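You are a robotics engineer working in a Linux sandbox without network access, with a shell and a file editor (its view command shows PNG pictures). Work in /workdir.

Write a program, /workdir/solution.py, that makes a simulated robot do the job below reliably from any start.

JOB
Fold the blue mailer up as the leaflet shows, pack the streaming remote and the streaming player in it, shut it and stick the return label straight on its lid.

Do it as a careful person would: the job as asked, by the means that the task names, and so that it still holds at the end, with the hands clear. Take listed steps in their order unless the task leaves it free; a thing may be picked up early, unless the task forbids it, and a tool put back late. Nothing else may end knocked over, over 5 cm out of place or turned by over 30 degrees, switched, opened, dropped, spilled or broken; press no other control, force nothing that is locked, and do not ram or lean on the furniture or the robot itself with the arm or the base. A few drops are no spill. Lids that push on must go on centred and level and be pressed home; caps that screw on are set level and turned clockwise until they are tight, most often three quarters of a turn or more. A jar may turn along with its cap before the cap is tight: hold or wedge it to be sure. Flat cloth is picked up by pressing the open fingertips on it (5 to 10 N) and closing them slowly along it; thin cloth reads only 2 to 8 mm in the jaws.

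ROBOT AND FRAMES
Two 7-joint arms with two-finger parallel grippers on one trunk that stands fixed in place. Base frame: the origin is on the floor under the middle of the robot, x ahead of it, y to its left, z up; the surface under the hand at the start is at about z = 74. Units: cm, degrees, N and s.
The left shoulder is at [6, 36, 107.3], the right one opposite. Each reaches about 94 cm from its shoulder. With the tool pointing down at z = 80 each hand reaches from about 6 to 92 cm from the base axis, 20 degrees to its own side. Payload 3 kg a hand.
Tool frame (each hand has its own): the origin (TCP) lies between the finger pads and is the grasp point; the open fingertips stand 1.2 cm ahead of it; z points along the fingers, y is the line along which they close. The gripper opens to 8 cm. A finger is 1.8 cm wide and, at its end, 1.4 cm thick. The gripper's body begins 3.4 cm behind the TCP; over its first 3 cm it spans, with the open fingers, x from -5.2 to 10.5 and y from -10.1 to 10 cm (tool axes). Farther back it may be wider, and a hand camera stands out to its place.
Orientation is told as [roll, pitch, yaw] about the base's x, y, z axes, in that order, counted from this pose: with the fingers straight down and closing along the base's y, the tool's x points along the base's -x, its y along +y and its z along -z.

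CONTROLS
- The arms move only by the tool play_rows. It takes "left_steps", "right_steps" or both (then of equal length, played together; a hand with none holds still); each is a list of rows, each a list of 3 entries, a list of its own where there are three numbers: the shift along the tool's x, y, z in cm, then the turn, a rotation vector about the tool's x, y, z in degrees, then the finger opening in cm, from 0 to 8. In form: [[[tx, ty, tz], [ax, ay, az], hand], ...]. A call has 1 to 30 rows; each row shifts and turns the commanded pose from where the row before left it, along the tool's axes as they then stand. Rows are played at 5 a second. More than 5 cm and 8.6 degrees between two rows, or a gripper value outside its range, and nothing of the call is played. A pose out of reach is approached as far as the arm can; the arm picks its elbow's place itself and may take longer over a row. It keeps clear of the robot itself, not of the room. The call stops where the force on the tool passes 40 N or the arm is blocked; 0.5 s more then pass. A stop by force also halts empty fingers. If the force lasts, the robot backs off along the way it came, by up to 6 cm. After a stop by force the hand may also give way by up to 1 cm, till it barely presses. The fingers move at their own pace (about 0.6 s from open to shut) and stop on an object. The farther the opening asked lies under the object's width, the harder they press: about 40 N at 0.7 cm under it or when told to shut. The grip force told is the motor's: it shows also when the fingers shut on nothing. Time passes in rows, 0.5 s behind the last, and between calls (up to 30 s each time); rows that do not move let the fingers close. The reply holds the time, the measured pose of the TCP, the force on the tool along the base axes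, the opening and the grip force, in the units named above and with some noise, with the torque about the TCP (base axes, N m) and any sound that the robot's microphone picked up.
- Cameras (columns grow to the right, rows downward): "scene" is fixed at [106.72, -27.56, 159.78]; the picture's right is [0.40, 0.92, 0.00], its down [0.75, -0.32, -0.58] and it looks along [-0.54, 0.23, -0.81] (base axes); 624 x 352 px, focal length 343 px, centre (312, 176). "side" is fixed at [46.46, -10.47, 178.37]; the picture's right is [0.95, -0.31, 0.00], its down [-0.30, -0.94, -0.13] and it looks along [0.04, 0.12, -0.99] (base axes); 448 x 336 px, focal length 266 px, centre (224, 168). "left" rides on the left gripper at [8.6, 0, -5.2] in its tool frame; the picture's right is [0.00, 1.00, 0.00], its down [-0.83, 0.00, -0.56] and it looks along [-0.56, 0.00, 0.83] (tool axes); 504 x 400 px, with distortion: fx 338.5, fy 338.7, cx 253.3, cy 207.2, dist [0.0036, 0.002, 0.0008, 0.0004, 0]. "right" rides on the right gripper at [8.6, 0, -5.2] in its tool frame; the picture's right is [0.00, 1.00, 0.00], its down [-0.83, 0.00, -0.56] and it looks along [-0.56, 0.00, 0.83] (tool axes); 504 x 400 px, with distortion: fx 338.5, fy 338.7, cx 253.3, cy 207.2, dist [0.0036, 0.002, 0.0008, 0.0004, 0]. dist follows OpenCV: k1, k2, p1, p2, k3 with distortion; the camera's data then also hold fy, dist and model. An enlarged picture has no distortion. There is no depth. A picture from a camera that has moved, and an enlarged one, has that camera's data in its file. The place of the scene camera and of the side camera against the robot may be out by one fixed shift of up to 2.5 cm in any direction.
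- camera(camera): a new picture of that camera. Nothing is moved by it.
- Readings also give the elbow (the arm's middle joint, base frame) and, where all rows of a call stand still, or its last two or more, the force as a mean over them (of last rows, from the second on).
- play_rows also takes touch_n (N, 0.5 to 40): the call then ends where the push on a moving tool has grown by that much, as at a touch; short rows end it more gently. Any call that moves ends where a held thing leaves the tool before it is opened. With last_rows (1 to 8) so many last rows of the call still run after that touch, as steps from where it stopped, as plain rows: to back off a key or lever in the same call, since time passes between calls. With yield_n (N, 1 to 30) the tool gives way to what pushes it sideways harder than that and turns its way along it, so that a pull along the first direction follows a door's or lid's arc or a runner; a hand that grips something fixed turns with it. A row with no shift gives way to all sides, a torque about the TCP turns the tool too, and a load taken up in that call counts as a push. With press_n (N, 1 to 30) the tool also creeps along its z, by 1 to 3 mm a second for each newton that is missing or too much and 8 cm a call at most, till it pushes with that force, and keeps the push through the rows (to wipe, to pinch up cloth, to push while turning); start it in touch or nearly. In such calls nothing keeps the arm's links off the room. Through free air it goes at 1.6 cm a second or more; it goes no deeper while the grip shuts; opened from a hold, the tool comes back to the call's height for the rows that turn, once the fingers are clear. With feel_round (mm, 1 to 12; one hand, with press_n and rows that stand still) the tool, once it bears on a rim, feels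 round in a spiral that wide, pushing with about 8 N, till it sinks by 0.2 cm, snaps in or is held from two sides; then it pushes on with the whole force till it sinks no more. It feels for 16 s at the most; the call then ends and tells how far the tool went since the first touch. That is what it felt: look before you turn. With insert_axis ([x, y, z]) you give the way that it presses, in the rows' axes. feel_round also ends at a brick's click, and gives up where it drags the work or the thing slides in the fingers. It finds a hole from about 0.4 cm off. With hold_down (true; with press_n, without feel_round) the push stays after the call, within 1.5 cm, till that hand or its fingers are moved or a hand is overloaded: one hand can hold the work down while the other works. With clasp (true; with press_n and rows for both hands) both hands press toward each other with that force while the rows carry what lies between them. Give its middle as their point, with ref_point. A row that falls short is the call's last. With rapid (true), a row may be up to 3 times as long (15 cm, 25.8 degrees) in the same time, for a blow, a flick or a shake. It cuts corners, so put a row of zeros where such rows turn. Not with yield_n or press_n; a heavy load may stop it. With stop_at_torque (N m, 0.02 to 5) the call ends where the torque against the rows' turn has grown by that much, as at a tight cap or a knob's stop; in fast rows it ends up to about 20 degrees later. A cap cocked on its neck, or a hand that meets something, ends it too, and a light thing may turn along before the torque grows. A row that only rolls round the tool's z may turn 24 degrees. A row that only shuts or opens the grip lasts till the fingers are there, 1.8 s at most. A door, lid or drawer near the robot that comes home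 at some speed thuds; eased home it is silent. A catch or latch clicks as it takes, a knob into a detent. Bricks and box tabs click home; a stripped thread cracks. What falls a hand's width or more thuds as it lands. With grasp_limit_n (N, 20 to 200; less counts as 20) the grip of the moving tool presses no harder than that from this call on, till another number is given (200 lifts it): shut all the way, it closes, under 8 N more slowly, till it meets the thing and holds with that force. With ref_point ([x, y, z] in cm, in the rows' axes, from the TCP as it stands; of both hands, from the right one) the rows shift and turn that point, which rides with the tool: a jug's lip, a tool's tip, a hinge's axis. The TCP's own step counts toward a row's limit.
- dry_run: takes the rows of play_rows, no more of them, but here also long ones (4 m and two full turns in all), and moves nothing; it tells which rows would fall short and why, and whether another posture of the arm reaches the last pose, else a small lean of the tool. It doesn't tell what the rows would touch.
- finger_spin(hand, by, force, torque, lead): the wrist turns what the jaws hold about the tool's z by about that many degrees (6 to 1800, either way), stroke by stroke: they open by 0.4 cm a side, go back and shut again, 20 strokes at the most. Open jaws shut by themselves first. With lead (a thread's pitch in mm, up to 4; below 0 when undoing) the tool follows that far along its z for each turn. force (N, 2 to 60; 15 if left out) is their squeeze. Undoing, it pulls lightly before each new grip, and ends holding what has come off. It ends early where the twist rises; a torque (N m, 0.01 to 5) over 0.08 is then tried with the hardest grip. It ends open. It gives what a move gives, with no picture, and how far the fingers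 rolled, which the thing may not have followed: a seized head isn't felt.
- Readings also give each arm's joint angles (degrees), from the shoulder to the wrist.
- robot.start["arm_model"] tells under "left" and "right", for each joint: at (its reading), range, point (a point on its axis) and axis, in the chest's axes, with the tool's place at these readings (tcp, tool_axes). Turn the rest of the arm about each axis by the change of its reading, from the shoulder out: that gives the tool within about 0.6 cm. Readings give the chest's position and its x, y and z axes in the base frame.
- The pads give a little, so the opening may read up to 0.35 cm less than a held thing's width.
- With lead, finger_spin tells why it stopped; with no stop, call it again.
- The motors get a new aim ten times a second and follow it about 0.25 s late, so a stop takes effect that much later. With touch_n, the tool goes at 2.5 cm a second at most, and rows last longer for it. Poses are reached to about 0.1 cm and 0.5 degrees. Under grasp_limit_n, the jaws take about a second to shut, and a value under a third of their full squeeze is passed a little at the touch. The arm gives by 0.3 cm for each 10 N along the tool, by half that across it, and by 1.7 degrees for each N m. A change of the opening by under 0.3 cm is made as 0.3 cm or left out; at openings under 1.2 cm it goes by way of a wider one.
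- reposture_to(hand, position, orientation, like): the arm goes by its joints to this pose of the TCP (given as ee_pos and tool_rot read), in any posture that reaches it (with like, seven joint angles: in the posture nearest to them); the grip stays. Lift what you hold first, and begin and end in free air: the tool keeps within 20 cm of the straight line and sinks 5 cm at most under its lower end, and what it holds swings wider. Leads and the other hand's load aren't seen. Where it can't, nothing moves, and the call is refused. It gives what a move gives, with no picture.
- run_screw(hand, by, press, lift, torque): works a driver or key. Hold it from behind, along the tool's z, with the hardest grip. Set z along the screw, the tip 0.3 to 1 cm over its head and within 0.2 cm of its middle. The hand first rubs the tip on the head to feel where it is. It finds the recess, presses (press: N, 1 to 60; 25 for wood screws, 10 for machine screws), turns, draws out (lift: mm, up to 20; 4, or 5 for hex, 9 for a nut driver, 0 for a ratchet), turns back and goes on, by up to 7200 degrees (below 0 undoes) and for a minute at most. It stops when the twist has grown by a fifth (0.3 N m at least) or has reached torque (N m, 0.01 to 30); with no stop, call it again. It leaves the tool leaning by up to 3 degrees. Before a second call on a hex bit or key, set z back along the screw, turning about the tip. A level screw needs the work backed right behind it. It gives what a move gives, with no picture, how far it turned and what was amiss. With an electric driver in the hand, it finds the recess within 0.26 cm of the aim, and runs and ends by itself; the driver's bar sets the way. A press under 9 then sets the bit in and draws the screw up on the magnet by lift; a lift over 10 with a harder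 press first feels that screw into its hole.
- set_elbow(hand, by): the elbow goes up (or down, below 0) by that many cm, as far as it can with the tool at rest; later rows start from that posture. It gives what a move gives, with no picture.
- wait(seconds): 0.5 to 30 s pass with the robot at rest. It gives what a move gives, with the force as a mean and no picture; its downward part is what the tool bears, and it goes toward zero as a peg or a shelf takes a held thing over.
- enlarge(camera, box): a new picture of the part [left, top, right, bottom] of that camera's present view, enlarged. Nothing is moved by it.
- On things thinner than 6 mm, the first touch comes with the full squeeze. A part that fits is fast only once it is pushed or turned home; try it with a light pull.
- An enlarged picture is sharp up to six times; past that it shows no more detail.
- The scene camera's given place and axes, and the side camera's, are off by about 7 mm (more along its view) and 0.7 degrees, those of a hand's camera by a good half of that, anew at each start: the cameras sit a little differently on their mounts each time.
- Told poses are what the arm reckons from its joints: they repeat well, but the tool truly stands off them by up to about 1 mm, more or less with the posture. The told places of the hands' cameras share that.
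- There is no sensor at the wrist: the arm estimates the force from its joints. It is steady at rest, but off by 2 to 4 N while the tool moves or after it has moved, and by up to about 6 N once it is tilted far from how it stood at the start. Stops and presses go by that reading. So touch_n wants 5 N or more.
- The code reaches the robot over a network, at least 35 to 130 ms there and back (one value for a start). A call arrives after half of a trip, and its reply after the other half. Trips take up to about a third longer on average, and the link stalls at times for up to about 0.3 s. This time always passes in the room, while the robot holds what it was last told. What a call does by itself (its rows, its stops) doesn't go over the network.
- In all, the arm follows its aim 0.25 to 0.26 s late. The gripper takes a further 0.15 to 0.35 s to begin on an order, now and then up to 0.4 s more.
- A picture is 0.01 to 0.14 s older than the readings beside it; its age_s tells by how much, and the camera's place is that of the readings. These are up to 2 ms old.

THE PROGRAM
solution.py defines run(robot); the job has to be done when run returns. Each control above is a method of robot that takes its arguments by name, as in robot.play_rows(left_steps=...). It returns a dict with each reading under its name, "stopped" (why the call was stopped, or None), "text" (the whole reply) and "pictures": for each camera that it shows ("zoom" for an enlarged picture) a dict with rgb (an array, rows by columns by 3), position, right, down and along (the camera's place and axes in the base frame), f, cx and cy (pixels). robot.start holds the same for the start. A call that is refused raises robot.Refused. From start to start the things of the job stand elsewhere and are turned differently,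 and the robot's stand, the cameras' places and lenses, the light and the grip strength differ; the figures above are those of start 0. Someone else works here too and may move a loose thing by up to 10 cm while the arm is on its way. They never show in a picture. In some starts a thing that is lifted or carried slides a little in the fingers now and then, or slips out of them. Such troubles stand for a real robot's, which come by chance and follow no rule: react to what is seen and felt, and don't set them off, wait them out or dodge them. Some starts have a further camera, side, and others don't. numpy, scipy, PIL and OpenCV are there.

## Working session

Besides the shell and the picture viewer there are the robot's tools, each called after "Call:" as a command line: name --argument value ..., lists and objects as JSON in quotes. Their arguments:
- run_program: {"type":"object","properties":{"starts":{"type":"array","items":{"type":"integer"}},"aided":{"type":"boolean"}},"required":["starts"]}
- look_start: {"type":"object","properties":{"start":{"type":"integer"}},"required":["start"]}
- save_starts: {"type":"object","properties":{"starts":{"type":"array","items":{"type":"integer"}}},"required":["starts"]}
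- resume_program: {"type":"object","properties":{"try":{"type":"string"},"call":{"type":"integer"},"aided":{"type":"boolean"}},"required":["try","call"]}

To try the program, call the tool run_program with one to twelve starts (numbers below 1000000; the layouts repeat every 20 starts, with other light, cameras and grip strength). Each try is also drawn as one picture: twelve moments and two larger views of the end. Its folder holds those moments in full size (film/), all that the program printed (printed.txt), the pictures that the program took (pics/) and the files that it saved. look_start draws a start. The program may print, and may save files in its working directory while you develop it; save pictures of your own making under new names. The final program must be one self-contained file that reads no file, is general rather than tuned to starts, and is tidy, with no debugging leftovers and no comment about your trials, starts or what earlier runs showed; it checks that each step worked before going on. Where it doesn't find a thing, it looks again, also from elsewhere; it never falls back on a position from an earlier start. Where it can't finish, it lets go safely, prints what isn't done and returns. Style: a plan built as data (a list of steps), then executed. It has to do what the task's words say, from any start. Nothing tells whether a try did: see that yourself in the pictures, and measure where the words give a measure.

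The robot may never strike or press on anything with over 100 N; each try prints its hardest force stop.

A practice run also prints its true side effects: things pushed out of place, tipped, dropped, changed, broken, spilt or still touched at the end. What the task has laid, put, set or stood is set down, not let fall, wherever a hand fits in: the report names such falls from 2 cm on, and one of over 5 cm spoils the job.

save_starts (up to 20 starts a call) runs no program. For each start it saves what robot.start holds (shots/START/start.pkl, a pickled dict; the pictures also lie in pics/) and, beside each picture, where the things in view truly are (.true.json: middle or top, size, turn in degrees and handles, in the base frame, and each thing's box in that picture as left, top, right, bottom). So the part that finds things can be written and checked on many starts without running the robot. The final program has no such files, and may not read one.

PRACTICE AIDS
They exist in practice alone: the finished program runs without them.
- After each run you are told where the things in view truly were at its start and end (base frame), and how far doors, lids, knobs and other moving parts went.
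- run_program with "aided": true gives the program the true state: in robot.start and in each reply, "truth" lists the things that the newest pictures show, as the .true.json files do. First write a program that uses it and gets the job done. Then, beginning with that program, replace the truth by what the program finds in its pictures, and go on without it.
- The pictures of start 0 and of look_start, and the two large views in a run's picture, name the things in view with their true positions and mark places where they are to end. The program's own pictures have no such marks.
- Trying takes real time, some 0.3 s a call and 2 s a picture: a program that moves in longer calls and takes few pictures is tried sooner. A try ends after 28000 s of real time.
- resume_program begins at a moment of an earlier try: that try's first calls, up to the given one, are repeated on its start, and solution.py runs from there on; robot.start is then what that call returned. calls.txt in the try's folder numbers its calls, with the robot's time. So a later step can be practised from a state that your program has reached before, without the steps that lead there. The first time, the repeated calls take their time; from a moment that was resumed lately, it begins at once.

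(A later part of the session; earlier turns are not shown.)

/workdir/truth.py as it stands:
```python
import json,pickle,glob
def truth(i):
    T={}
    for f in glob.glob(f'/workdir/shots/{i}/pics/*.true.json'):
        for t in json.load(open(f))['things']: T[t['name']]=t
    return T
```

```bash
cd /workdir && ls && cat src/a_core.py && cat mk && cat lg && cat f3
```

```text
__pycache__
e1.py
f1.py
f2.py
f3
fake.py
geo.py
k1.py
k2.py
kin.py
lg
lib0.py
mk
mk.sh
mont.py
ov.py
ov2.py
pics
rect.py
runs
s1.py
s2.py
shots
sil.py
solution.py
src
start0
truth.py
v
import re

import numpy as np
import cv2
from scipy.spatial.transform import Rotation

HANDS = ('left', 'right')
SIDE = {'left': 1, 'right': -1}
HAND = {1: 'left', -1: 'right'}
X, Y, Z = np.eye(3)
DOWN = np.diag([-1.0, 1.0, -1.0])
TIP = 1.2           # fingertips ahead of the TCP


class Trouble(Exception):
    """A step did not come out as it should."""


def vec(*a):
    return np.array(a, float)


def cs(deg):
    return np.cos(np.radians(deg)), np.sin(np.radians(deg))


def rot(axis, deg):
    axis = np.asarray(axis, float)
    return Rotation.from_rotvec(axis / np.linalg.norm(axis) * np.radians(deg)).as_matrix()


def ori(yaw=0.0, lean=0.0, to=0.0):
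    """Fingers down, turned by yaw; then the body leaned by `lean` toward the azimuth `to`."""
    c, s = cs(to)
    return rot([-s, c, 0], lean) @ rot(Z, yaw) @ DOWN


def wrap(deg, middle=0.0, period=360.0):
    return (deg - middle + period / 2) % period - period / 2 + middle


class Frame:
    """A place and a turn about the vertical."""

    def __init__(self, origin, yaw):
        self.o, self.yaw, self.M = np.array(origin, float), float(yaw), rot(Z, yaw)

    def point(self, p):
        return self.o + np.asarray(p, float) @ self.M.T

    def local(self, p):
        return (np.asarray(p, float) - self.o) @ self.M

    def pose(self, tip, R, grip):
        return self.point(tip), self.M @ R, grip

    def sub(self, origin, yaw):
        return Frame(self.point(origin), self.yaw + yaw)


def at(place, R, grip, part):
    """The pose that puts `part` (tool axes, from between the fingertips) at `place`."""
    return np.asarray(place, float) - R @ np.asarray(part, float), R, grip


def shifted(pose, by, grip=None):
    return pose[0] + np.asarray(by, float), pose[1], pose[2] if grip is None else grip


def tcp(pose):
    return pose[0] - TIP * pose[1][:, 2]


def row(a, b):
    """The row that takes a hand from one pose to the next."""
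    spin = Rotation.from_matrix(a[1].T @ b[1]).as_rotvec(degrees=True)
    return [((tcp(b) - tcp(a)) @ a[1]).round(5).tolist(), spin.round(5).tolist(), float(np.clip(b[2], 0, 8))]


class Arms:
    """Both arms. A pose is (point between the fingertips, tool axes, opening) in the base frame."""

    def __init__(self, robot):
        self.robot, self.reply = robot, robot.start
        self.pose = {h: self.measured(h) for h in HANDS}

    def measured(self, h):
        R = Rotation.from_euler('xyz', self.reply[h + '_tool_rot'], degrees=True).as_matrix() @ DOWN
        return np.array(self.reply[h + '_ee_pos']) + TIP * R[:, 2], R, float(np.clip(self.width(h), 0, 8))

    def width(self, h):
        return self.reply[h + '_gripper_width']

    def force(self, h):
        return np.array(self.reply[h + '_contact_force'])

    def resync(self, h):
        self.pose[h] = self.measured(h)[:2] + (self.pose[h][2],)

    def split(self, paths, step, turn):
        """The poses of each path, one for each row, with all hands in step."""
        paths = {h: [p] if isinstance(p, tuple) else list(p) for h, p in paths.items()}
        poses = {h: [self.pose[h]] for h in paths}
        for k in range(max(map(len, paths.values()))):
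            legs = {h: (poses[h][-1], path[min(k, len(path) - 1)]) for h, path in paths.items()}
            spins = {h: Rotation.from_matrix(a[1].T @ b[1]).as_rotvec() for h, (a, b) in legs.items()}
            n = int(np.ceil(max(max(np.linalg.norm(tcp(b) - tcp(a)) / step, np.degrees(np.linalg.norm(spins[h])) / turn, 1)
                                for h, (a, b) in legs.items())))
            for h, ((p, R, g), (q, _, opening)) in legs.items():
                poses[h] += [(p + (q - p) * f, R @ Rotation.from_rotvec(spins[h] * f).as_matrix(), g + (opening - g) * f)
                             for f in np.arange(1, n + 1) / n]
        return {h: path[1:] for h, path in poses.items()}

    def play(self, paths, step=3.0, turn=8.0, rest=0, again=0, **options):
        """Take each hand through its poses, going on `again` times after a stop. Returns why it stopped for good, or None."""
        poses = {h: path + path[-1:] * rest for h, path in self.split(paths, step, turn).items()}
        while all(poses.values()):
            rows = {h + '_steps': [row(a, b) for a, b in zip([self.pose[h]] + path, path[:30])] for h, path in poses.items()}
            self.reply = self.robot.play_rows(**rows, **options)
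            short = re.search(r'out of reach.*', self.reply['text'])
            stopped = self.reply['stopped'] or short and short[0]
            found = re.search(r'row (\d+)', stopped or '')
            done = int(found[1]) - 1 if found else 30
            for h, path in poses.items():
                self.pose[h], poses[h] = path[:done + bool(found)][-1], path[done:]
            if stopped:
                for h in poses:
                    self.resync(h)
                if short or not (again and found):
                    return stopped
                again -= 1
                poses = {h: lead + poses[h][1:] for h, lead in self.split({h: p[0] for h, p in poses.items()}, 0.3, 2.0).items()}
        return None

    def both(self, paths, **options):
        """A move that has to run to its end."""
        stopped = self.play(paths, **options)
        if stopped:
            raise Trouble(stopped)

    def move(self, h, path, **options):
        self.both({h: path}, **options)

    def settle(self, h, path, **options):
        """A move that ends in free air, where the measured place is taken as the commanded one."""
        self.move(h, path, rest=2, **options)
        self.pose[h] = (self.measured(h)[0],) + self.pose[h][1:]

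    def grip(self, h, opening, **options):
        self.move(h, self.pose[h][:2] + (opening,), rest=2, **options)

    def rise(self, h, height):
        p, R, g = self.pose[h]
        if p[2] < height - 0.5:
            self.play({h: (vec(p[0], p[1], height), R, g)}, step=4.0, again=2)

    def park(self, h, height):
        """Up to `height`, then by the joints to the side, which also leaves the wrist unflipped."""
        goal = vec(46, 44 * SIDE[h], 106), ori(), 8.0
        if np.linalg.norm(self.pose[h][0] - goal[0]) > 1:
            self.rise(h, height)
            self.reply = self.robot.reposture_to(hand=h, position=tcp(goal).tolist(), orientation=[0, 0, 0],
                                                 like=[-11, -18, 0, 142, 0, 56, -11])
            self.resync(h)
            self.settle(h, goal)

    @staticmethod
    def heading(h, R):
        """The tool's yaw, counted within the range that this wrist turns through."""
        x, y, z, w = Rotation.from_matrix(R @ DOWN).as_quat()
        return wrap(np.degrees(2 * np.arctan2(z, w)), -105.0 * SIDE[h])

    def travel(self, h, goal, height):
        """Up to `height`, across while turning the way the wrist allows, and down to the goal."""
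        self.rise(h, height)
        if abs(self.reply[h + '_joint angles'][4]) > 100:
            self.park(h, height)
        top, R, g = self.pose[h]
        q, S, opening = goal
        over = vec(q[0], q[1], max(q[2], height))
        a, b = self.heading(h, R), self.heading(h, S)
        lean = [Rotation.from_matrix(T @ ori(yaw).T).as_rotvec() for T, yaw in ((R, a), (S, b))]
        n = int(abs(b - a) // 45) + 1
        path = []
        for f in np.arange(1, n + 1) / n:
            tilt = Rotation.from_rotvec(lean[0] + (lean[1] - lean[0]) * f).as_matrix()
            path.append((top + (over - top) * f, tilt @ ori(a + (b - a) * f), opening))
        self.settle(h, path + [goal], step=4.0)
#!/bin/bash
cd /workdir/src; cat a_*.py $(ls b_*.py c_*.py 2>/dev/null) d_*.py z_dev.py ${1:-y_run.py} > /workdir/solution.py; python3 -m py_compile /workdir/solution.py
#!/bin/bash
n=$(ls -d /workdir/runs/* | tail -1 | xargs basename | cut -d_ -f1)
for d in /workdir/runs/${n}_*; do echo $d; cat $(find $d -name log.txt) | cut -c1-${1:-200}; done
#!/bin/bash
python3 f1.py $1 | python3 -c "
import sys,re,collections
D=collections.defaultdict(list); i=None
for l in sys.stdin:
    m=re.match(r'((?:\d+ )*)!!(\S+)\s+gap *(\S+) (\S+)\s+err *(\S+) margin *(\S+) (\S+)',l)
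    if not m: continue
    if m[1]: i=m[1].split()[-1]
    D[m[2]].append((i,float(m[3]),m[4],float(m[5]),float(m[6]),m[7]))
for k,v in D.items():
    g=min(v,key=lambda a:a[1]); print(k,'| gap',g[1],g[2],'n',sum(a[1]<4 for a in v),'| err',[(a[0],a[3],a[5]) for a in v if a[3]>.3][:8])
"
```

```bash
cd /workdir && cat src/d_steps.py
```

```text
FINGER = 0.9        # half a finger's width
PAD = 1.8           # length of a finger's pad
TABLE = 74.0
FRONT, BACK, SIDE_FOLD = -5.41, 5.39, 9.33
HIGH, UPRIGHT = (6.0, 3.8, 29), (3.1, 3.8, 0)      # holds on the front wall: along, height, lean


def through(*knots, pitch):
    """Rows of numbers that run through the knots, in steps of at most `pitch` in each column."""
    rows = [np.array(knots[0], float)]
    for a, b in zip(knots, knots[1:]):
        n = int(np.max(np.abs(np.subtract(b, a)) / pitch)) + 1
        rows += list(np.linspace(a, b, n + 1)[1:])
    return rows


class Flap:
    """A flap seen from its hinge: x runs along the hinge, y out along the flat flap."""

    def __init__(self, frame, length, opening, lead=1, flip=False):
        self.frame, self.length, self.opening, self.lead, self.flip = frame, length, opening, lead, flip

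    def corner(self, finger, out, z, yaw=0.0, roll=0.0, lean=0.0, up=0.0):
        """The pose with one finger's inward corner (or a point `up` its side) at (out, z)."""
        w = finger * self.lead * (self.opening / 2 + 1.3)
        R = rot(X, -lean) @ rot(Z, -self.lead * yaw) @ rot(Y, -self.lead * roll) @ ori(-90)
        tip = vec(w * cs(yaw)[0], out, z) - R @ vec(-FINGER, w, -up)
        return self.frame.pose(tip, R @ rot(Z, 180 * self.flip), self.opening)

    def edge(self, angle, lean, up, off=0.0):
        """The pose with the flap's edge, at `angle`, lying `up` the side of the fingers."""
        c, s = cs(angle)
        return self.corner(0, self.length * c + off, 0.15 + self.length * s, lean=lean, up=up)

    def arc(self, *knots, pitch=4.0):
        """Poses that push the flap's outer face; each knot is (angle, radius, lean, yaw)."""
        path = []
        for angle, radius, lean, yaw in through(*knots, pitch=(pitch, 1, 5, 6)):
            c, s = cs(angle)
            path.append(self.corner(0, radius * c + 0.15 * s, 0.15 + radius * s - 0.15 * c, yaw, 0, lean))
        return path


class Job:
    def __init__(self, robot):
        self.robot, self.arms = robot, Arms(robot)
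        self.clear = TABLE + 13

    def park(self, h):
        self.arms.park(h, self.clear + 2)

    def hold_down(self, h, tip, R, opening, force=14.0):
        """Press the card on the table at `tip` (box frame) and keep pressing."""
        arms = self.arms
        low = np.abs(R[2, 0]) * FINGER + np.abs(R[2, 1]) * (opening / 2 + 1.4)
        pose = self.box.pose(vec(*tip, 0.4 + low), R, opening)
        arms.travel(h, shifted(pose, 1.2 * Z), self.clear)
        arms.move(h, pose, step=0.15, rest=1)
        arms.move(h, pose, rest=8, press_n=force, hold_down=True)

    def let_up(self, h, by=4.0):
        self.arms.resync(h)
        self.arms.settle(h, shifted(self.arms.pose[h], by * Z), step=1.0)

    def on_side(self, s, tip, R, opening):
        """A pose given for the box's left side, mirrored if s is -1."""
        mirror = np.diag([1.0, s, 1.0])
        return self.box.pose(mirror @ tip, mirror @ R @ mirror, opening)

    def astride_front(self, s, angle, opening=0.0, twist=0.0):
        """The hand at the end s of the front wall, with the wall standing at `angle`."""
        fold = rot(Y, angle - 90)
        along, height, outward = self.grasp
        return self.on_side(s, vec(FRONT, along, 0.15) + height * fold @ Z, fold @ rot(Z, twist) @ ori(-90, outward, 90), opening)

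    def pinch_front(self, s, grasp=HIGH):
        """Take the front wall by its faces."""
        arms, h = self.arms, HAND[s]
        self.grasp = grasp
        self.held = float(np.clip(self.angle['front'], 73, 86))
        pose = self.astride_front(s, self.held, 5.0)
        arms.travel(h, shifted(pose, -(8.3 - grasp[1]) * pose[1][:, 2]), self.clear)
        low = shifted(pose, grasp[1] * (cs(min(self.angle['front'], self.held))[1] - cs(self.held)[1]) * Z)
        arms.settle(h, low, step=1.0)
        arms.move(h, [low[:2] + (g,) for g in (4, 3, 2, 1.2)])
        arms.grip(h, 0.0)
        arms.move(h, [shifted(pose, 0.4 * Z, 0.0)] * 3 + [pose[:2] + (0.0,)], step=0.2, rest=1); self.st('shut')
        if not 0.1 < arms.width(h) < 0.6 and not self.fake:
            raise Trouble('the front wall is not between the fingers')
        self.holder = s

    def astride_tuck(self, s, back, lid, tuck, opening=0.0):
        """The hand on the tuck flap's edge, with the three creases below it at these angles."""
        u, z = vec(BACK, 0.15) + vec(5.91, 10.47, 3.0) @ np.transpose(cs(np.cumsum([back, lid, tuck])))
        return self.on_side(s, vec(u, 5.0, z), rot(Y, 90 - back - lid - tuck) @ ori(-90), opening)

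    def pinch_tuck(self, s):
        arms, h = self.arms, HAND[s]
        self.chain = self.angle['back'], self.angle['lid'], 0.0
        pose = self.astride_tuck(s, *self.chain, 8.0)
        arms.travel(h, shifted(pose, -4 * pose[1][:, 2]), self.clear)
        arms.settle(h, pose, step=1.0)
        arms.move(h, [pose[:2] + (g,) for g in (7, 6, 5, 4, 3, 2, 1.2)])
        arms.grip(h, 0.0)
        if not 0.1 < arms.width(h) < 0.6 and not self.fake:
            raise Trouble('the tuck flap is not between the fingers')
        self.holder = s

    def bend_lid(self, *chain, n=12):
        """The holding hand's poses that bring the three creases to these angles."""
        rows, self.chain = np.linspace(self.chain, chain, n + 1)[1:], chain
        return [self.astride_tuck(self.holder, *r) for r in rows]

    def crease_front(self):
        arms = self.arms
        flap = Flap(self.box.sub((FRONT, -4, 0), 90), 5.8, 0.0)
        push = flap.arc((35, 5, 0, 0), (186, 5, 0, 0), pitch=3)
        arms.travel('right', push[0], self.clear)
        arms.play({'right': push}, rest=2); self.st('creased'); self.truth('creased')
        arms.move('right', push[-4:8:-2])

    def lean_front(self, angle):
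        rows = through((self.held,), (angle,), pitch=4)
        self.arms.move(HAND[self.holder], [self.astride_front(self.holder, a) for a, in rows], rest=1)
        self.held = angle

    def slide(self, *goals):
        """Draw the pinched box over the table through these places."""
        path = []
        for row in through(*[(*f.o, f.yaw) for f in (self.box, *goals)], pitch=(0.7, 0.7, 1, 2.5))[1:]:
            self.box = Frame(row[:3], row[3])
            path.append(self.astride_front(self.holder, self.held))
        self.arms.move(HAND[self.holder], path, rest=1)

    def unpinch(self):
        arms, h = self.arms, HAND[self.holder]
        arms.move(h, [arms.pose[h][:2] + (g,) for g in (1, 2, 3, 4, 5)], rest=2)
        arms.settle(h, shifted(arms.pose[h], -5 * arms.pose[h][1][:, 2]), step=1.5)
        self.holder = None

    def drag(self, *goals):
        """Draw the flat blank over the table with a fingertip on each outer wall."""
        arms = self.arms

        def poses(box, z):
            return {h: (box.point((0, 12.3 * SIDE[h], z)), ori(-90 * SIDE[h]), 0.0) for h in HANDS}

        for h in HANDS:
            arms.travel(h, poses(self.box, 1.5)[h], self.clear)
        arms.both(poses(self.box, 0.0), step=0.2, rest=2); self.st('pressed')
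        frames = [self.box, *goals]
        rows = through(*[(*f.o, f.yaw) for f in frames], pitch=(0.45, 0.45, 1, 1.5))[1:]
        arms.both({h: [poses(Frame(r[:3], r[3]), 0.0)[h] for r in rows] for h in HANDS}, rest=1); self.st('dragged')
        arms.both(poses(goals[-1], 3.0), step=0.5)
        self.box = goals[-1]

    # ------------------------------------------------------------ folding

    def raise_front(self):
        """One finger holds the floor while the other, beyond the table's edge, rolls the wall up."""
        arms, h, inner = self.arms, 'left', 2.0

        def pose(lean, opening, z=-0.4, back=0.0):
            heel = 1.4 * (lean > 0)
            place = (FRONT + inner + heel - back, 3.2, z)
            return self.box.pose(*at(place, ori(-90, lean, 0), opening, (0, opening / 2 + heel, 0)))

        def bearing(angle):
            """The pose with the upper corner of the outer pad on the wall, 5 cm from its crease."""
            leans = np.arange(-17, 30.1, 0.5)
            (c, s), (cos, sin), heel = cs(leans), cs(angle), 1.4 * (leans > 0)
            u, z = inner + heel + PAD * s, PAD * c
            span = (u * sin + z * cos + 0.15) / np.maximum(c * sin - s * cos, 1e-3)
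            k = np.argmin(np.abs((z + span * s) * sin - (u - span * c) * cos - 5.0))
            return pose(leans[k], float(np.clip(span[k] - heel[k], 1.4, 8)))

        arms.travel(h, pose(-17, 8, 6, 1.6), self.clear)
        arms.move(h, [pose(-17, 8, 0.9, 1.6), pose(-17, 8, 0.7)], step=0.8)
        arms.move(h, pose(-17, 8), step=0.2, rest=1); self.st('down')
        arms.move(h, pose(-17, 7.2), rest=3); self.st('closed')
        arms.move(h, [bearing(a) for a in range(4, 61, 3)], rest=1); self.st('58'); self.truth('58')
        arms.move(h, [bearing(a) for a in range(61, 92, 3)], rest=1); self.st('91'); self.truth('91')
        arms.move(h, [bearing(a) for a in range(94, 119, 3)], rest=2); self.st('118'); self.truth('118')
        arms.move(h, [pose(*r) for r in through((30, 1.6, -0.4), (28, 5, -0.1), (18, 8, 0.5), pitch=(2, .5, 1))], rest=2); self.st('open')
        arms.settle(h, pose(18, 8, 7), step=1.0)

    def raise_back(self):
        """Tip the blank over the table's edge so that the lid rises, get under it and bend it up."""
        arms, h = self.arms, 'left'
        press = self.box.pose(vec(0.5, 4, -0.05), ori(-90), 6.0)
        arms.travel(h, shifted(press, 1.5 * Z), self.clear)
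        arms.move(h, press, step=0.2, rest=1); self.st('pressed')
        way = vec(self.edge + 0.5 - self.box.o[0], 0, 0)
        level = shifted(press, way * 1.1)
        arms.move(h, level, step=0.4, rest=1); self.st('drawn'); self.see('drawn')
        edge = vec(self.edge, 0, TABLE)
        tipped = [(edge + rot(Y, -a) @ (level[0] - edge), rot(Y, -a) @ level[1], 6.0) for a in range(13)]
        arms.move(h, tipped, rest=1); self.st('tipped'); self.truth('tipped')
        flap = Flap(self.box.sub((BACK, -4, 0), -90), 21.66, 0.0, lead=-1, flip=True)
        arms.travel('right', flap.edge(7, 18, 1.5, 2.0), self.clear)
        arms.move('right', flap.edge(7, 18, 1.5), step=0.5); self.st('under')
        arms.move('right', flap.edge(14, 20, 2.2), step=0.5)
        arms.move(h, tipped[::-1], rest=1); self.st('level'); self.truth('level')
        lift = [flap.edge(b, 20 + (b - 14) * 0.25, 2.2, -0.3) for b in np.arange(14, 53, 2)]
        arms.move('right', lift); self.st(52); self.truth(52)
        arms.move('right', lift[::-2] + [flap.edge(12, 18, 2.2, 2.0)]); self.truth('down')
        self.park('right')
        way = vec(max(self.edge + 2, 41) - self.box.o[0], 0, 0)
        arms.move(h, shifted(level, way * 1.1), step=0.4, rest=1); self.st('drawn'); self.see('drawn')
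        self.let_up(h, 7)

    def crease_back(self):
        arms = self.arms
        self.hold_down('left', (0, 17.5), ori(-90, 20, 90), 7.0, 20); self.see('held')
        flap = Flap(self.box.sub((BACK, 0, 0), -90), 21.66, 0.0, lead=-1, flip=True)
        arms.travel('right', flap.edge(7, 16, 1.5, 2.0), self.clear)
        arms.move('right', flap.edge(7, 16, 1.5), step=0.5)
        arms.move('right', [flap.edge(b, 16 + (b - 8) * 0.22, 2.2, -0.3) for b in np.arange(10, 63, 2.5)]); self.st(62); self.truth(62)
        arms.move('right', flap.arc((64, 19.3, 28, 0), (100, 18.6, 30, 0), pitch=2.5)); self.st(100); self.truth(100)
        arms.move('right', flap.arc((100, 18.6, 30, 0), (112, 13, 30, 0), (130, 13, 15, 0), pitch=2.5)); self.st(130); self.truth(130)
        arms.move('right', flap.arc((130, 13, 15, 0), (149, 13, 15, 0), pitch=2.5)); self.st(149); self.truth(149)
        arms.move('right', flap.arc((149, 13, 15, 0), (130, 13, 15, 0), (112, 13, 30, 0), (95, 19, 30, 0), (66, 19.5, 28, 0), (62, 25, 15, 0)))
        self.clear = TABLE + 26
        self.let_up('left')

    def fold_back_ear(self, s):
        """Turn the ear in with the rear pad, passing under the lid's wing."""
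        wall = rot(Y, 90 - self.angle['back'])

        def pose(angle, radius, yaw, lean, opening, z, tilt):
            c, n = cs(angle)
            edge = -FINGER * np.clip((angle - 90) / 30, 0, 1)
            place = vec(BACK, 9, 0.15) + wall @ vec(0.15 * c - radius * n, radius * c + 0.15 * n, z)
            return self.on_side(s, *at(place, rot(X, -tilt) @ ori(yaw - 90, lean, yaw + 90), opening, (edge, opening / 2, 0)))

        arms, h = self.arms, HAND[s]
        knots = ((-22, 4.4, 0, 25, 8, 1.4, 0), (0, 3.9, 0, 25, 8, 1.2, 0), (25, 4, 32, 20, 8, 1.2, 0), (50, 4, 60, 9, 6.5, 1.3, 0),
                 (75, 4, 78, 7, 3.5, 1.8, 10), (100, 4, 85, 7, 2, 2.3, 22), (122, 3.9, 88, 7, 1.8, 2.5, 26), (170, 3.9, 90, 7, 1.8, 2.5, 26))
        start = pose(*knots[0])
        arms.travel(h, shifted(start, self.box.M @ vec(0, 3.5 * s, 5)), self.clear)
        arms.move(h, [shifted(start, self.box.M @ vec(0, 2 * s, 0)), start], step=1.0); self.st('at')
        arms.move(h, [pose(*r) for r in through(*knots, pitch=(5, 1, 6, 5, 1, 1, 4))]); self.st(knots[-1][0]); self.truth()
        arms.move(h, [pose(*r) for r in through(knots[-1], knots[-2], (85, 4, 85, 7, 3, 3, 20), (80, 4, 85, 7, 3, 7.5, 15), pitch=(8, 1, 6, 5, 1, 1, 4))])

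    def fold_front_ear(self, s):
        """Turn the ear in with the shut fingers."""
        wall = rot(Y, self.held - 90)

        def pose(angle, z):
            c, n = cs(angle)
            off = 0.15 + 1.4 * abs(c) + FINGER * abs(n)
            place = vec(FRONT, 9, 0.15) + wall @ vec(3.5 * n - off * c, 3.5 * c + off * n, z)
            return self.on_side(s, place, ori(-90, 8, 90), 0.0)

        arms, h = self.arms, HAND[s]
        arms.travel(h, pose(-75, 8), self.clear)
        arms.move(h, pose(-75, 2.2), step=1.0)
        arms.move(h, [pose(*r) for r in through((-75, 2.2), (145, 2.2), pitch=(5, 1))]); self.truth()
        arms.move(h, [pose(*r) for r in through((145, 2.2), (70, 2.2), (50, 4), (50, 8), pitch=(8, 1))])

    def raise_side(self, s):
        """Roll the box so that the side flap leaves the table, get a pad under it and stand it up."""
        arms, h, holder = self.arms, HAND[s], HAND[-s]
        level, pivot = arms.pose[holder], self.box.point((0, -SIDE_FOLD * s, 0))
        turns = [rot(self.box.M[:, 0], s * a) for a in np.linspace(0, 7, 8)]
        rolled = [(pivot + R @ (level[0] - pivot), R @ level[1], 0.0) for R in turns]

        def pose(angle, radius, lean, opening):
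            c, n = cs(angle)
            place = vec(-0.3, SIDE_FOLD + radius * c + 0.15 * n, 0.15 + radius * n - 0.15 * c)
            return self.on_side(s, *at(place, ori(0, lean, 90), opening, (0, opening / 2, -PAD)))

        arms.move(holder, rolled, rest=1); self.st('rolled'); self.truth('rolled')
        start = pose(15, 11.6, 38, 8)
        out = self.box.M @ vec(0, 2.5 * s, 0)
        arms.travel(h, shifted(start, out + 3 * Z), self.clear)
        arms.move(h, [shifted(start, out - 0.4 * Z), shifted(start, -0.4 * Z), pose(19, 11.3, 38, 8)], step=0.5); self.st('under')
        arms.move(holder, rolled[::-1], rest=1); self.st('level'); self.truth('level')
        knots = (19, 11.3, 38, 8), (45, 10.3, 32, 6), (70, 10, 20, 3.5), (96, 10, 10, 2.5)
        arms.move(h, [pose(*r) for r in through(*knots, pitch=(3, 1, 5, 1))]); self.truth()
        arms.move(h, [pose(*r) for r in through(knots[3], knots[2], (40, 11, 25, 7), (40, 17, 25, 7), pitch=(5, 1.5, 5, 1))])

    def roll_side(self, s):
        """Stand the side flap up again, roll its inner wall over the ears and squeeze it home."""
        arms, h = self.arms, HAND[s]

        def pose(outer, inner, radius, lean):
            (a, b), (c, n), (cos, sin) = cs(outer), cs(outer + inner), cs(lean)
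            half = cs(outer + inner / 2)
            top = vec(SIDE_FOLD + 5.91 * a + 0.66 * half[0], 0.15 + 5.91 * b + 0.66 * half[1])
            v, z = top + radius * vec(c, n) + (0.15 + 1.4 * max(0, n * cos + c * sin)) * vec(n, -c)
            opening = 5.2 if inner < 85 else min(5.2, (SIDE_FOLD + 0.15 - v) / cos)
            return self.on_side(s, *at((-1.6, v, z), rot(Y, -8) @ ori(0, lean, 90), opening, (0, -opening / 2, 0)))

        def sweep(*knots):
            return [pose(*r) for r in through(*knots, pitch=(3, 4, 1, 3))]

        start = pose(28, 0, 5.5, 28)
        arms.travel(h, shifted(start, self.box.M @ vec(0, 2 * s, 5)), self.clear)
        arms.move(h, sweep((28, 0, 5.5, 28), (60, 0, 4.2, 28), (90, 10, 3.8, 28)), rest=2, again=4); self.st('up'); self.truth()
        arms.move(h, sweep((90, 10, 3.8, 28), (90, 70, 3.6, 28)), rest=2, again=4); self.st(70); self.truth()
        over = sweep((90, 70, 3.6, 28), (90, 100, 3.6, 25))
        arms.both({h: over, HAND[-s]: self.bend_lid(93, 16, 7, n=len(over))}, step=0.6, rest=2, again=4); self.st(100); self.truth(); self.zoom(r=14)
        arms.move(h, sweep((90, 100, 3.6, 25), (90, 135, 3.6, 15)), rest=2, again=4); self.st(135); self.truth()
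        arms.move(h, sweep((90, 135, 3.6, 15), (90, 170, 3.6, 5), (90, 182, 3.6, 5)), rest=2, again=4); self.st(182); self.truth()
        arms.grip(h, 0.6, again=3); self.st('squeezed'); self.truth()
        arms.grip(h, 4.5, again=3)
        arms.settle(h, shifted(arms.pose[h], -6 * arms.pose[h][1][:, 2]), step=1.0, again=3)
```

```bash
cd /workdir && cat src/z_dev.py src/y_run.py; cat f1.py; cat s2.py; ls src
```

```text
# ---------------------------------------------------------------- development only
import builtins
np.set_printoptions(precision=2,suppress=True,linewidth=170)
_f=open('log.txt','w')
def log(*a,**k): builtins.print(*a,**k,file=_f,flush=True)
SH={'left inner wall':'LI','left wall top':'LT','left outer wall':'LO','right inner wall':'RI','right wall top':'RT','right outer wall':'RO','front wall':'F','back wall':'B','lid':'lid','tuck flap':'tuck','left front ear':'LFE','right front ear':'RFE','left back ear':'LBE','right back ear':'RBE','left lid wing':'LW','right lid wing':'RW'}
PIV={'back wall':(5.39,0),'front wall':(-5.41,0),'left outer wall':(0,9.33),'right outer wall':(0,-9.33)}
class Count:
    "counts calls so that the log can name resume points"
    def __init__(s,r): s.r=r; s.n=0; s.start=r.start; s.Refused=r.Refused
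    def __getattr__(s,k):
        f=getattr(s.r,k)
        def g(**kw):
            s.n+=1; out=f(**kw)
            if k=='reposture_to': log(f'    swing@{s.n}',kw['hand'][0],np.round(out[kw['hand']+'_joint angles']).astype(int),out['stopped'] or '')
            if k=='play_rows':
                if out['stopped']: log(f'  STOP@{s.n}',out['stopped'][:110])
                for h in HANDS:
                    q=out[h+'_joint angles']
                    if h+'_steps' in kw and (abs(q[4])>75 or q[5]<12 or s.__dict__.get('joints')): log(f'    q@{s.n}',h[0],np.round(q).astype(int),np.round(out[h+'_elbow']).astype(int))
                for l in out['text'].split('\n'):
                    if 'out of reach' in l: log('  >>',l[:200])
                if s.__dict__.get('loud'): log(len(kw.get('right_steps') or kw['left_steps']),out['text'])
                for l in out['text'].split('\n'):
                    if not l.startswith(('t:','left','right','chest','stop')): log('  >>',l[:160])
            return out
        return g
class Dev:
    T={}; A={}; k=0
    def truth(s,tag='',cams=('scene','side'),quiet=False):
        s.k+=1; A={}
        for c in cams:
            try: r=s.robot.camera(camera=c)
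            except s.robot.Refused: continue
            tr=r['truth']
            if isinstance(tr,dict): tr=tr['things']
            for t in tr: t['_k']=s.k; s.T[t['name']]=t; A[t['name']]=t
        m=s.T['blue mailer']
        ang={SH[n[12:]]:t['now'] for n,t in A.items() if 'now' in t and n.startswith('blue')}; s.A.update(ang); s.fresh=ang
        a=[];b=[]
        if m['_k']==s.k: a.append((0,0));b.append(m['centre'][:2])
        for n,p in PIV.items():
            t=A.get('blue mailer '+n)
            if t: a.append(p);b.append(t['pivot'][:2])
        if len(a)>1:
            a=np.array(a,float);b=np.array(b); a0=a-a.mean(0);b0=b-b.mean(0)
            th=np.degrees(np.arctan2((a0[:,0]*b0[:,1]-a0[:,1]*b0[:,0]).sum(),(a0*b0).sum())) if len(a)>2 or m['_k']!=s.k else m['yaw']+90
            s.tbox=Frame(vec(*(b.mean(0)-rot(Z,th)[:2,:2]@a.mean(0)),74),th)
        else: s.tbox=Frame(vec(*m['centre'][:2],74),m['yaw']+90)
        if not quiet: log(f'  <{tag} #{s.robot.n}>',' '.join(f"{n}={v:.0f}" for n,v in sorted(ang.items()) if abs(v)>1.6),'| box',s.tbox.o[:2],round(s.tbox.yaw,1),'z',m['centre'][2],'tilt',m['tilt'])
    def st(s,tag=''):
        a=s.arms
        log(f"[{tag} #{s.robot.n}]",*[f"{h[0]}:{s.box.local(a.measured(h)[0])} F{(a.force(h)@s.box.M).round(1)} g{a.width(h):.2f}" for h in HANDS if a.measured(h)[0][2]<97])
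    def see(s,tag='',**k):
        s.truth(tag,**k); s.box=s.tbox
    def pic(s,cam,box=None):
        if box: s.robot.enlarge(camera=cam,box=box)
        else: s.robot.camera(camera=cam)
    def zoom(s,cam='scene',r=16,c=(0,0,3)):
        p=s.robot.camera(camera=cam)['pictures'][cam]; d=s.box.point(c)-p['position']; z=d@p['along']
        x,y=p['cx']+p['f']*(d@p['right'])/z,p['cy']+p['f']*(d@p['down'])/z; w=p['f']*r/z; H,W=p['rgb'].shape[:2]
        s.robot.enlarge(camera=cam,box=[int(max(0,x-w)),int(max(0,y-.8*w)),int(min(W,x+w)),int(min(H,y+.8*w))])
    def need(s,n,lo,hi=999):
        assert lo<=s.A[n]<=hi,(n,s.A[n])
    fake=False
    def see(s,tag='',**k):
        s.truth(tag,**k); s.box=s.tbox; s.angle={'front':s.fresh.get('F',60),'back':s.A.get('B',66),'lid':s.A.get('lid',8)}
    def layout(s):
        E={(52.8,6.0):39.3,(44.9,.5):30.7,(47,-14.4):33,(55.6,.8):40.3,(58.1,-12.6):42,(57.1,1.3):41,(59.4,-23.2):46,(53.7,-3.8):40,(57.3,-11.6):38,(47.2,-4.2):33.7,(43.6,-6.7):27,(44.7,-10.8):29.3,(55.3,-5.3):36,(54.5,.2):36,(56.1,-2.4):40.7,(55.8,-1.7):37,(46.4,-9.3):29,(43.7,-13.6):26,(54.7,-3.6):41.7,(58.6,-4.1):42.7}
        s.edge=E[min(E,key=lambda k:np.hypot(*(s.box.o[:2]-k)))]
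        s.lane=(s.T['return label']['centre'][1]+7+min(s.T[n]['centre'][1] for n in('streaming remote','streaming player') if n in s.T)-5)/2


def run(robot):
    robot=Count(robot)
    J=type('J',(Job,Dev),{})(robot); arms=J.arms
    J.see('start'); J.edge=36; J.clear=TABLE+26
    J.park('right'); J.let_up('left'); J.see('free')
    J.pinch_front(1); J.see('pinched'); J.fold_back_ear(-1); J.fold_front_ear(-1); J.park('right'); J.unpinch(); J.park('left'); J.see('free')
    J.pinch_front(-1); J.see('pinched'); J.fold_back_ear(1); J.fold_front_ear(1); J.lean_front(80); J.raise_side(1); J.lean_front(90); J.park('left')
    J.unpinch(); J.see('free'); J.pinch_tuck(-1); J.see('tuck'); J.zoom()
    J.roll_side(1); J.park('left'); J.see('rolled'); J.zoom(); J.zoom('side')
from fake import *
from truth import truth
import sys
from multiprocessing import Pool
globals().update(load())
Job.fake=True; Job.need=lambda *a:None
EDGE={0:39.3,1:30.7,2:33,3:40.3,4:42,5:41,6:46,7:40,8:38,9:33.7,10:27,11:29.3,12:36,13:36,14:40.7,15:37,16:29,17:26,18:41.7,19:42.7}
exec(open(sys.argv[1]).read())
def one(i):
    import io,contextlib
    T=truth(i); m=T['blue mailer']; f=Fake(); J=Job(f); J.box=Frame((*m['centre'][:2],74),m['yaw']+90); J.angle={'front':52}; J.edge=EDGE[i]; J.T=T
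    J.lane=(T['return label']['centre'][1]+7+min(T[n]['centre'][1] for n in('streaming remote','streaming player'))-5)/2
    for n,*a in steps(J):
        f.tag=n[:15]; getattr(J,n)(*a)
    o=io.StringIO()
    with contextlib.redirect_stdout(o): print(i,end=' '); f.report(len(sys.argv)<3)
    return o.getvalue()
if __name__=='__main__': print(*Pool(2).map(one,[int(a) for a in sys.argv[2:]] or range(20)),sep='')
import os
def steps(J):
    J.box=Frame((float(os.environ.get('X',54)),J.lane,74),0); J.angle={'front':90,'back':66,'lid':8}; J.clear=100
    return [('hold_down','left', (0, 17.5), ori(-90, 20, 90), 7.0, 20),('crease_front',),('park','right'),('pinch_front',1),('fold_back_ear',-1),('fold_front_ear',-1),('raise_side',-1),('park','right'),('unpinch',),('park','left'),('pinch_front',-1),('fold_back_ear',1),('fold_front_ear',1),('raise_side',1),('unpinch',),('pinch_tuck',-1),('roll_side',1),('park','left'),('park','right'),('pinch_tuck',1),('roll_side',-1)]
a_core.py
d_steps.py
old_d1.txt
y_dbg.py
y_run.py
z_dev.py
```

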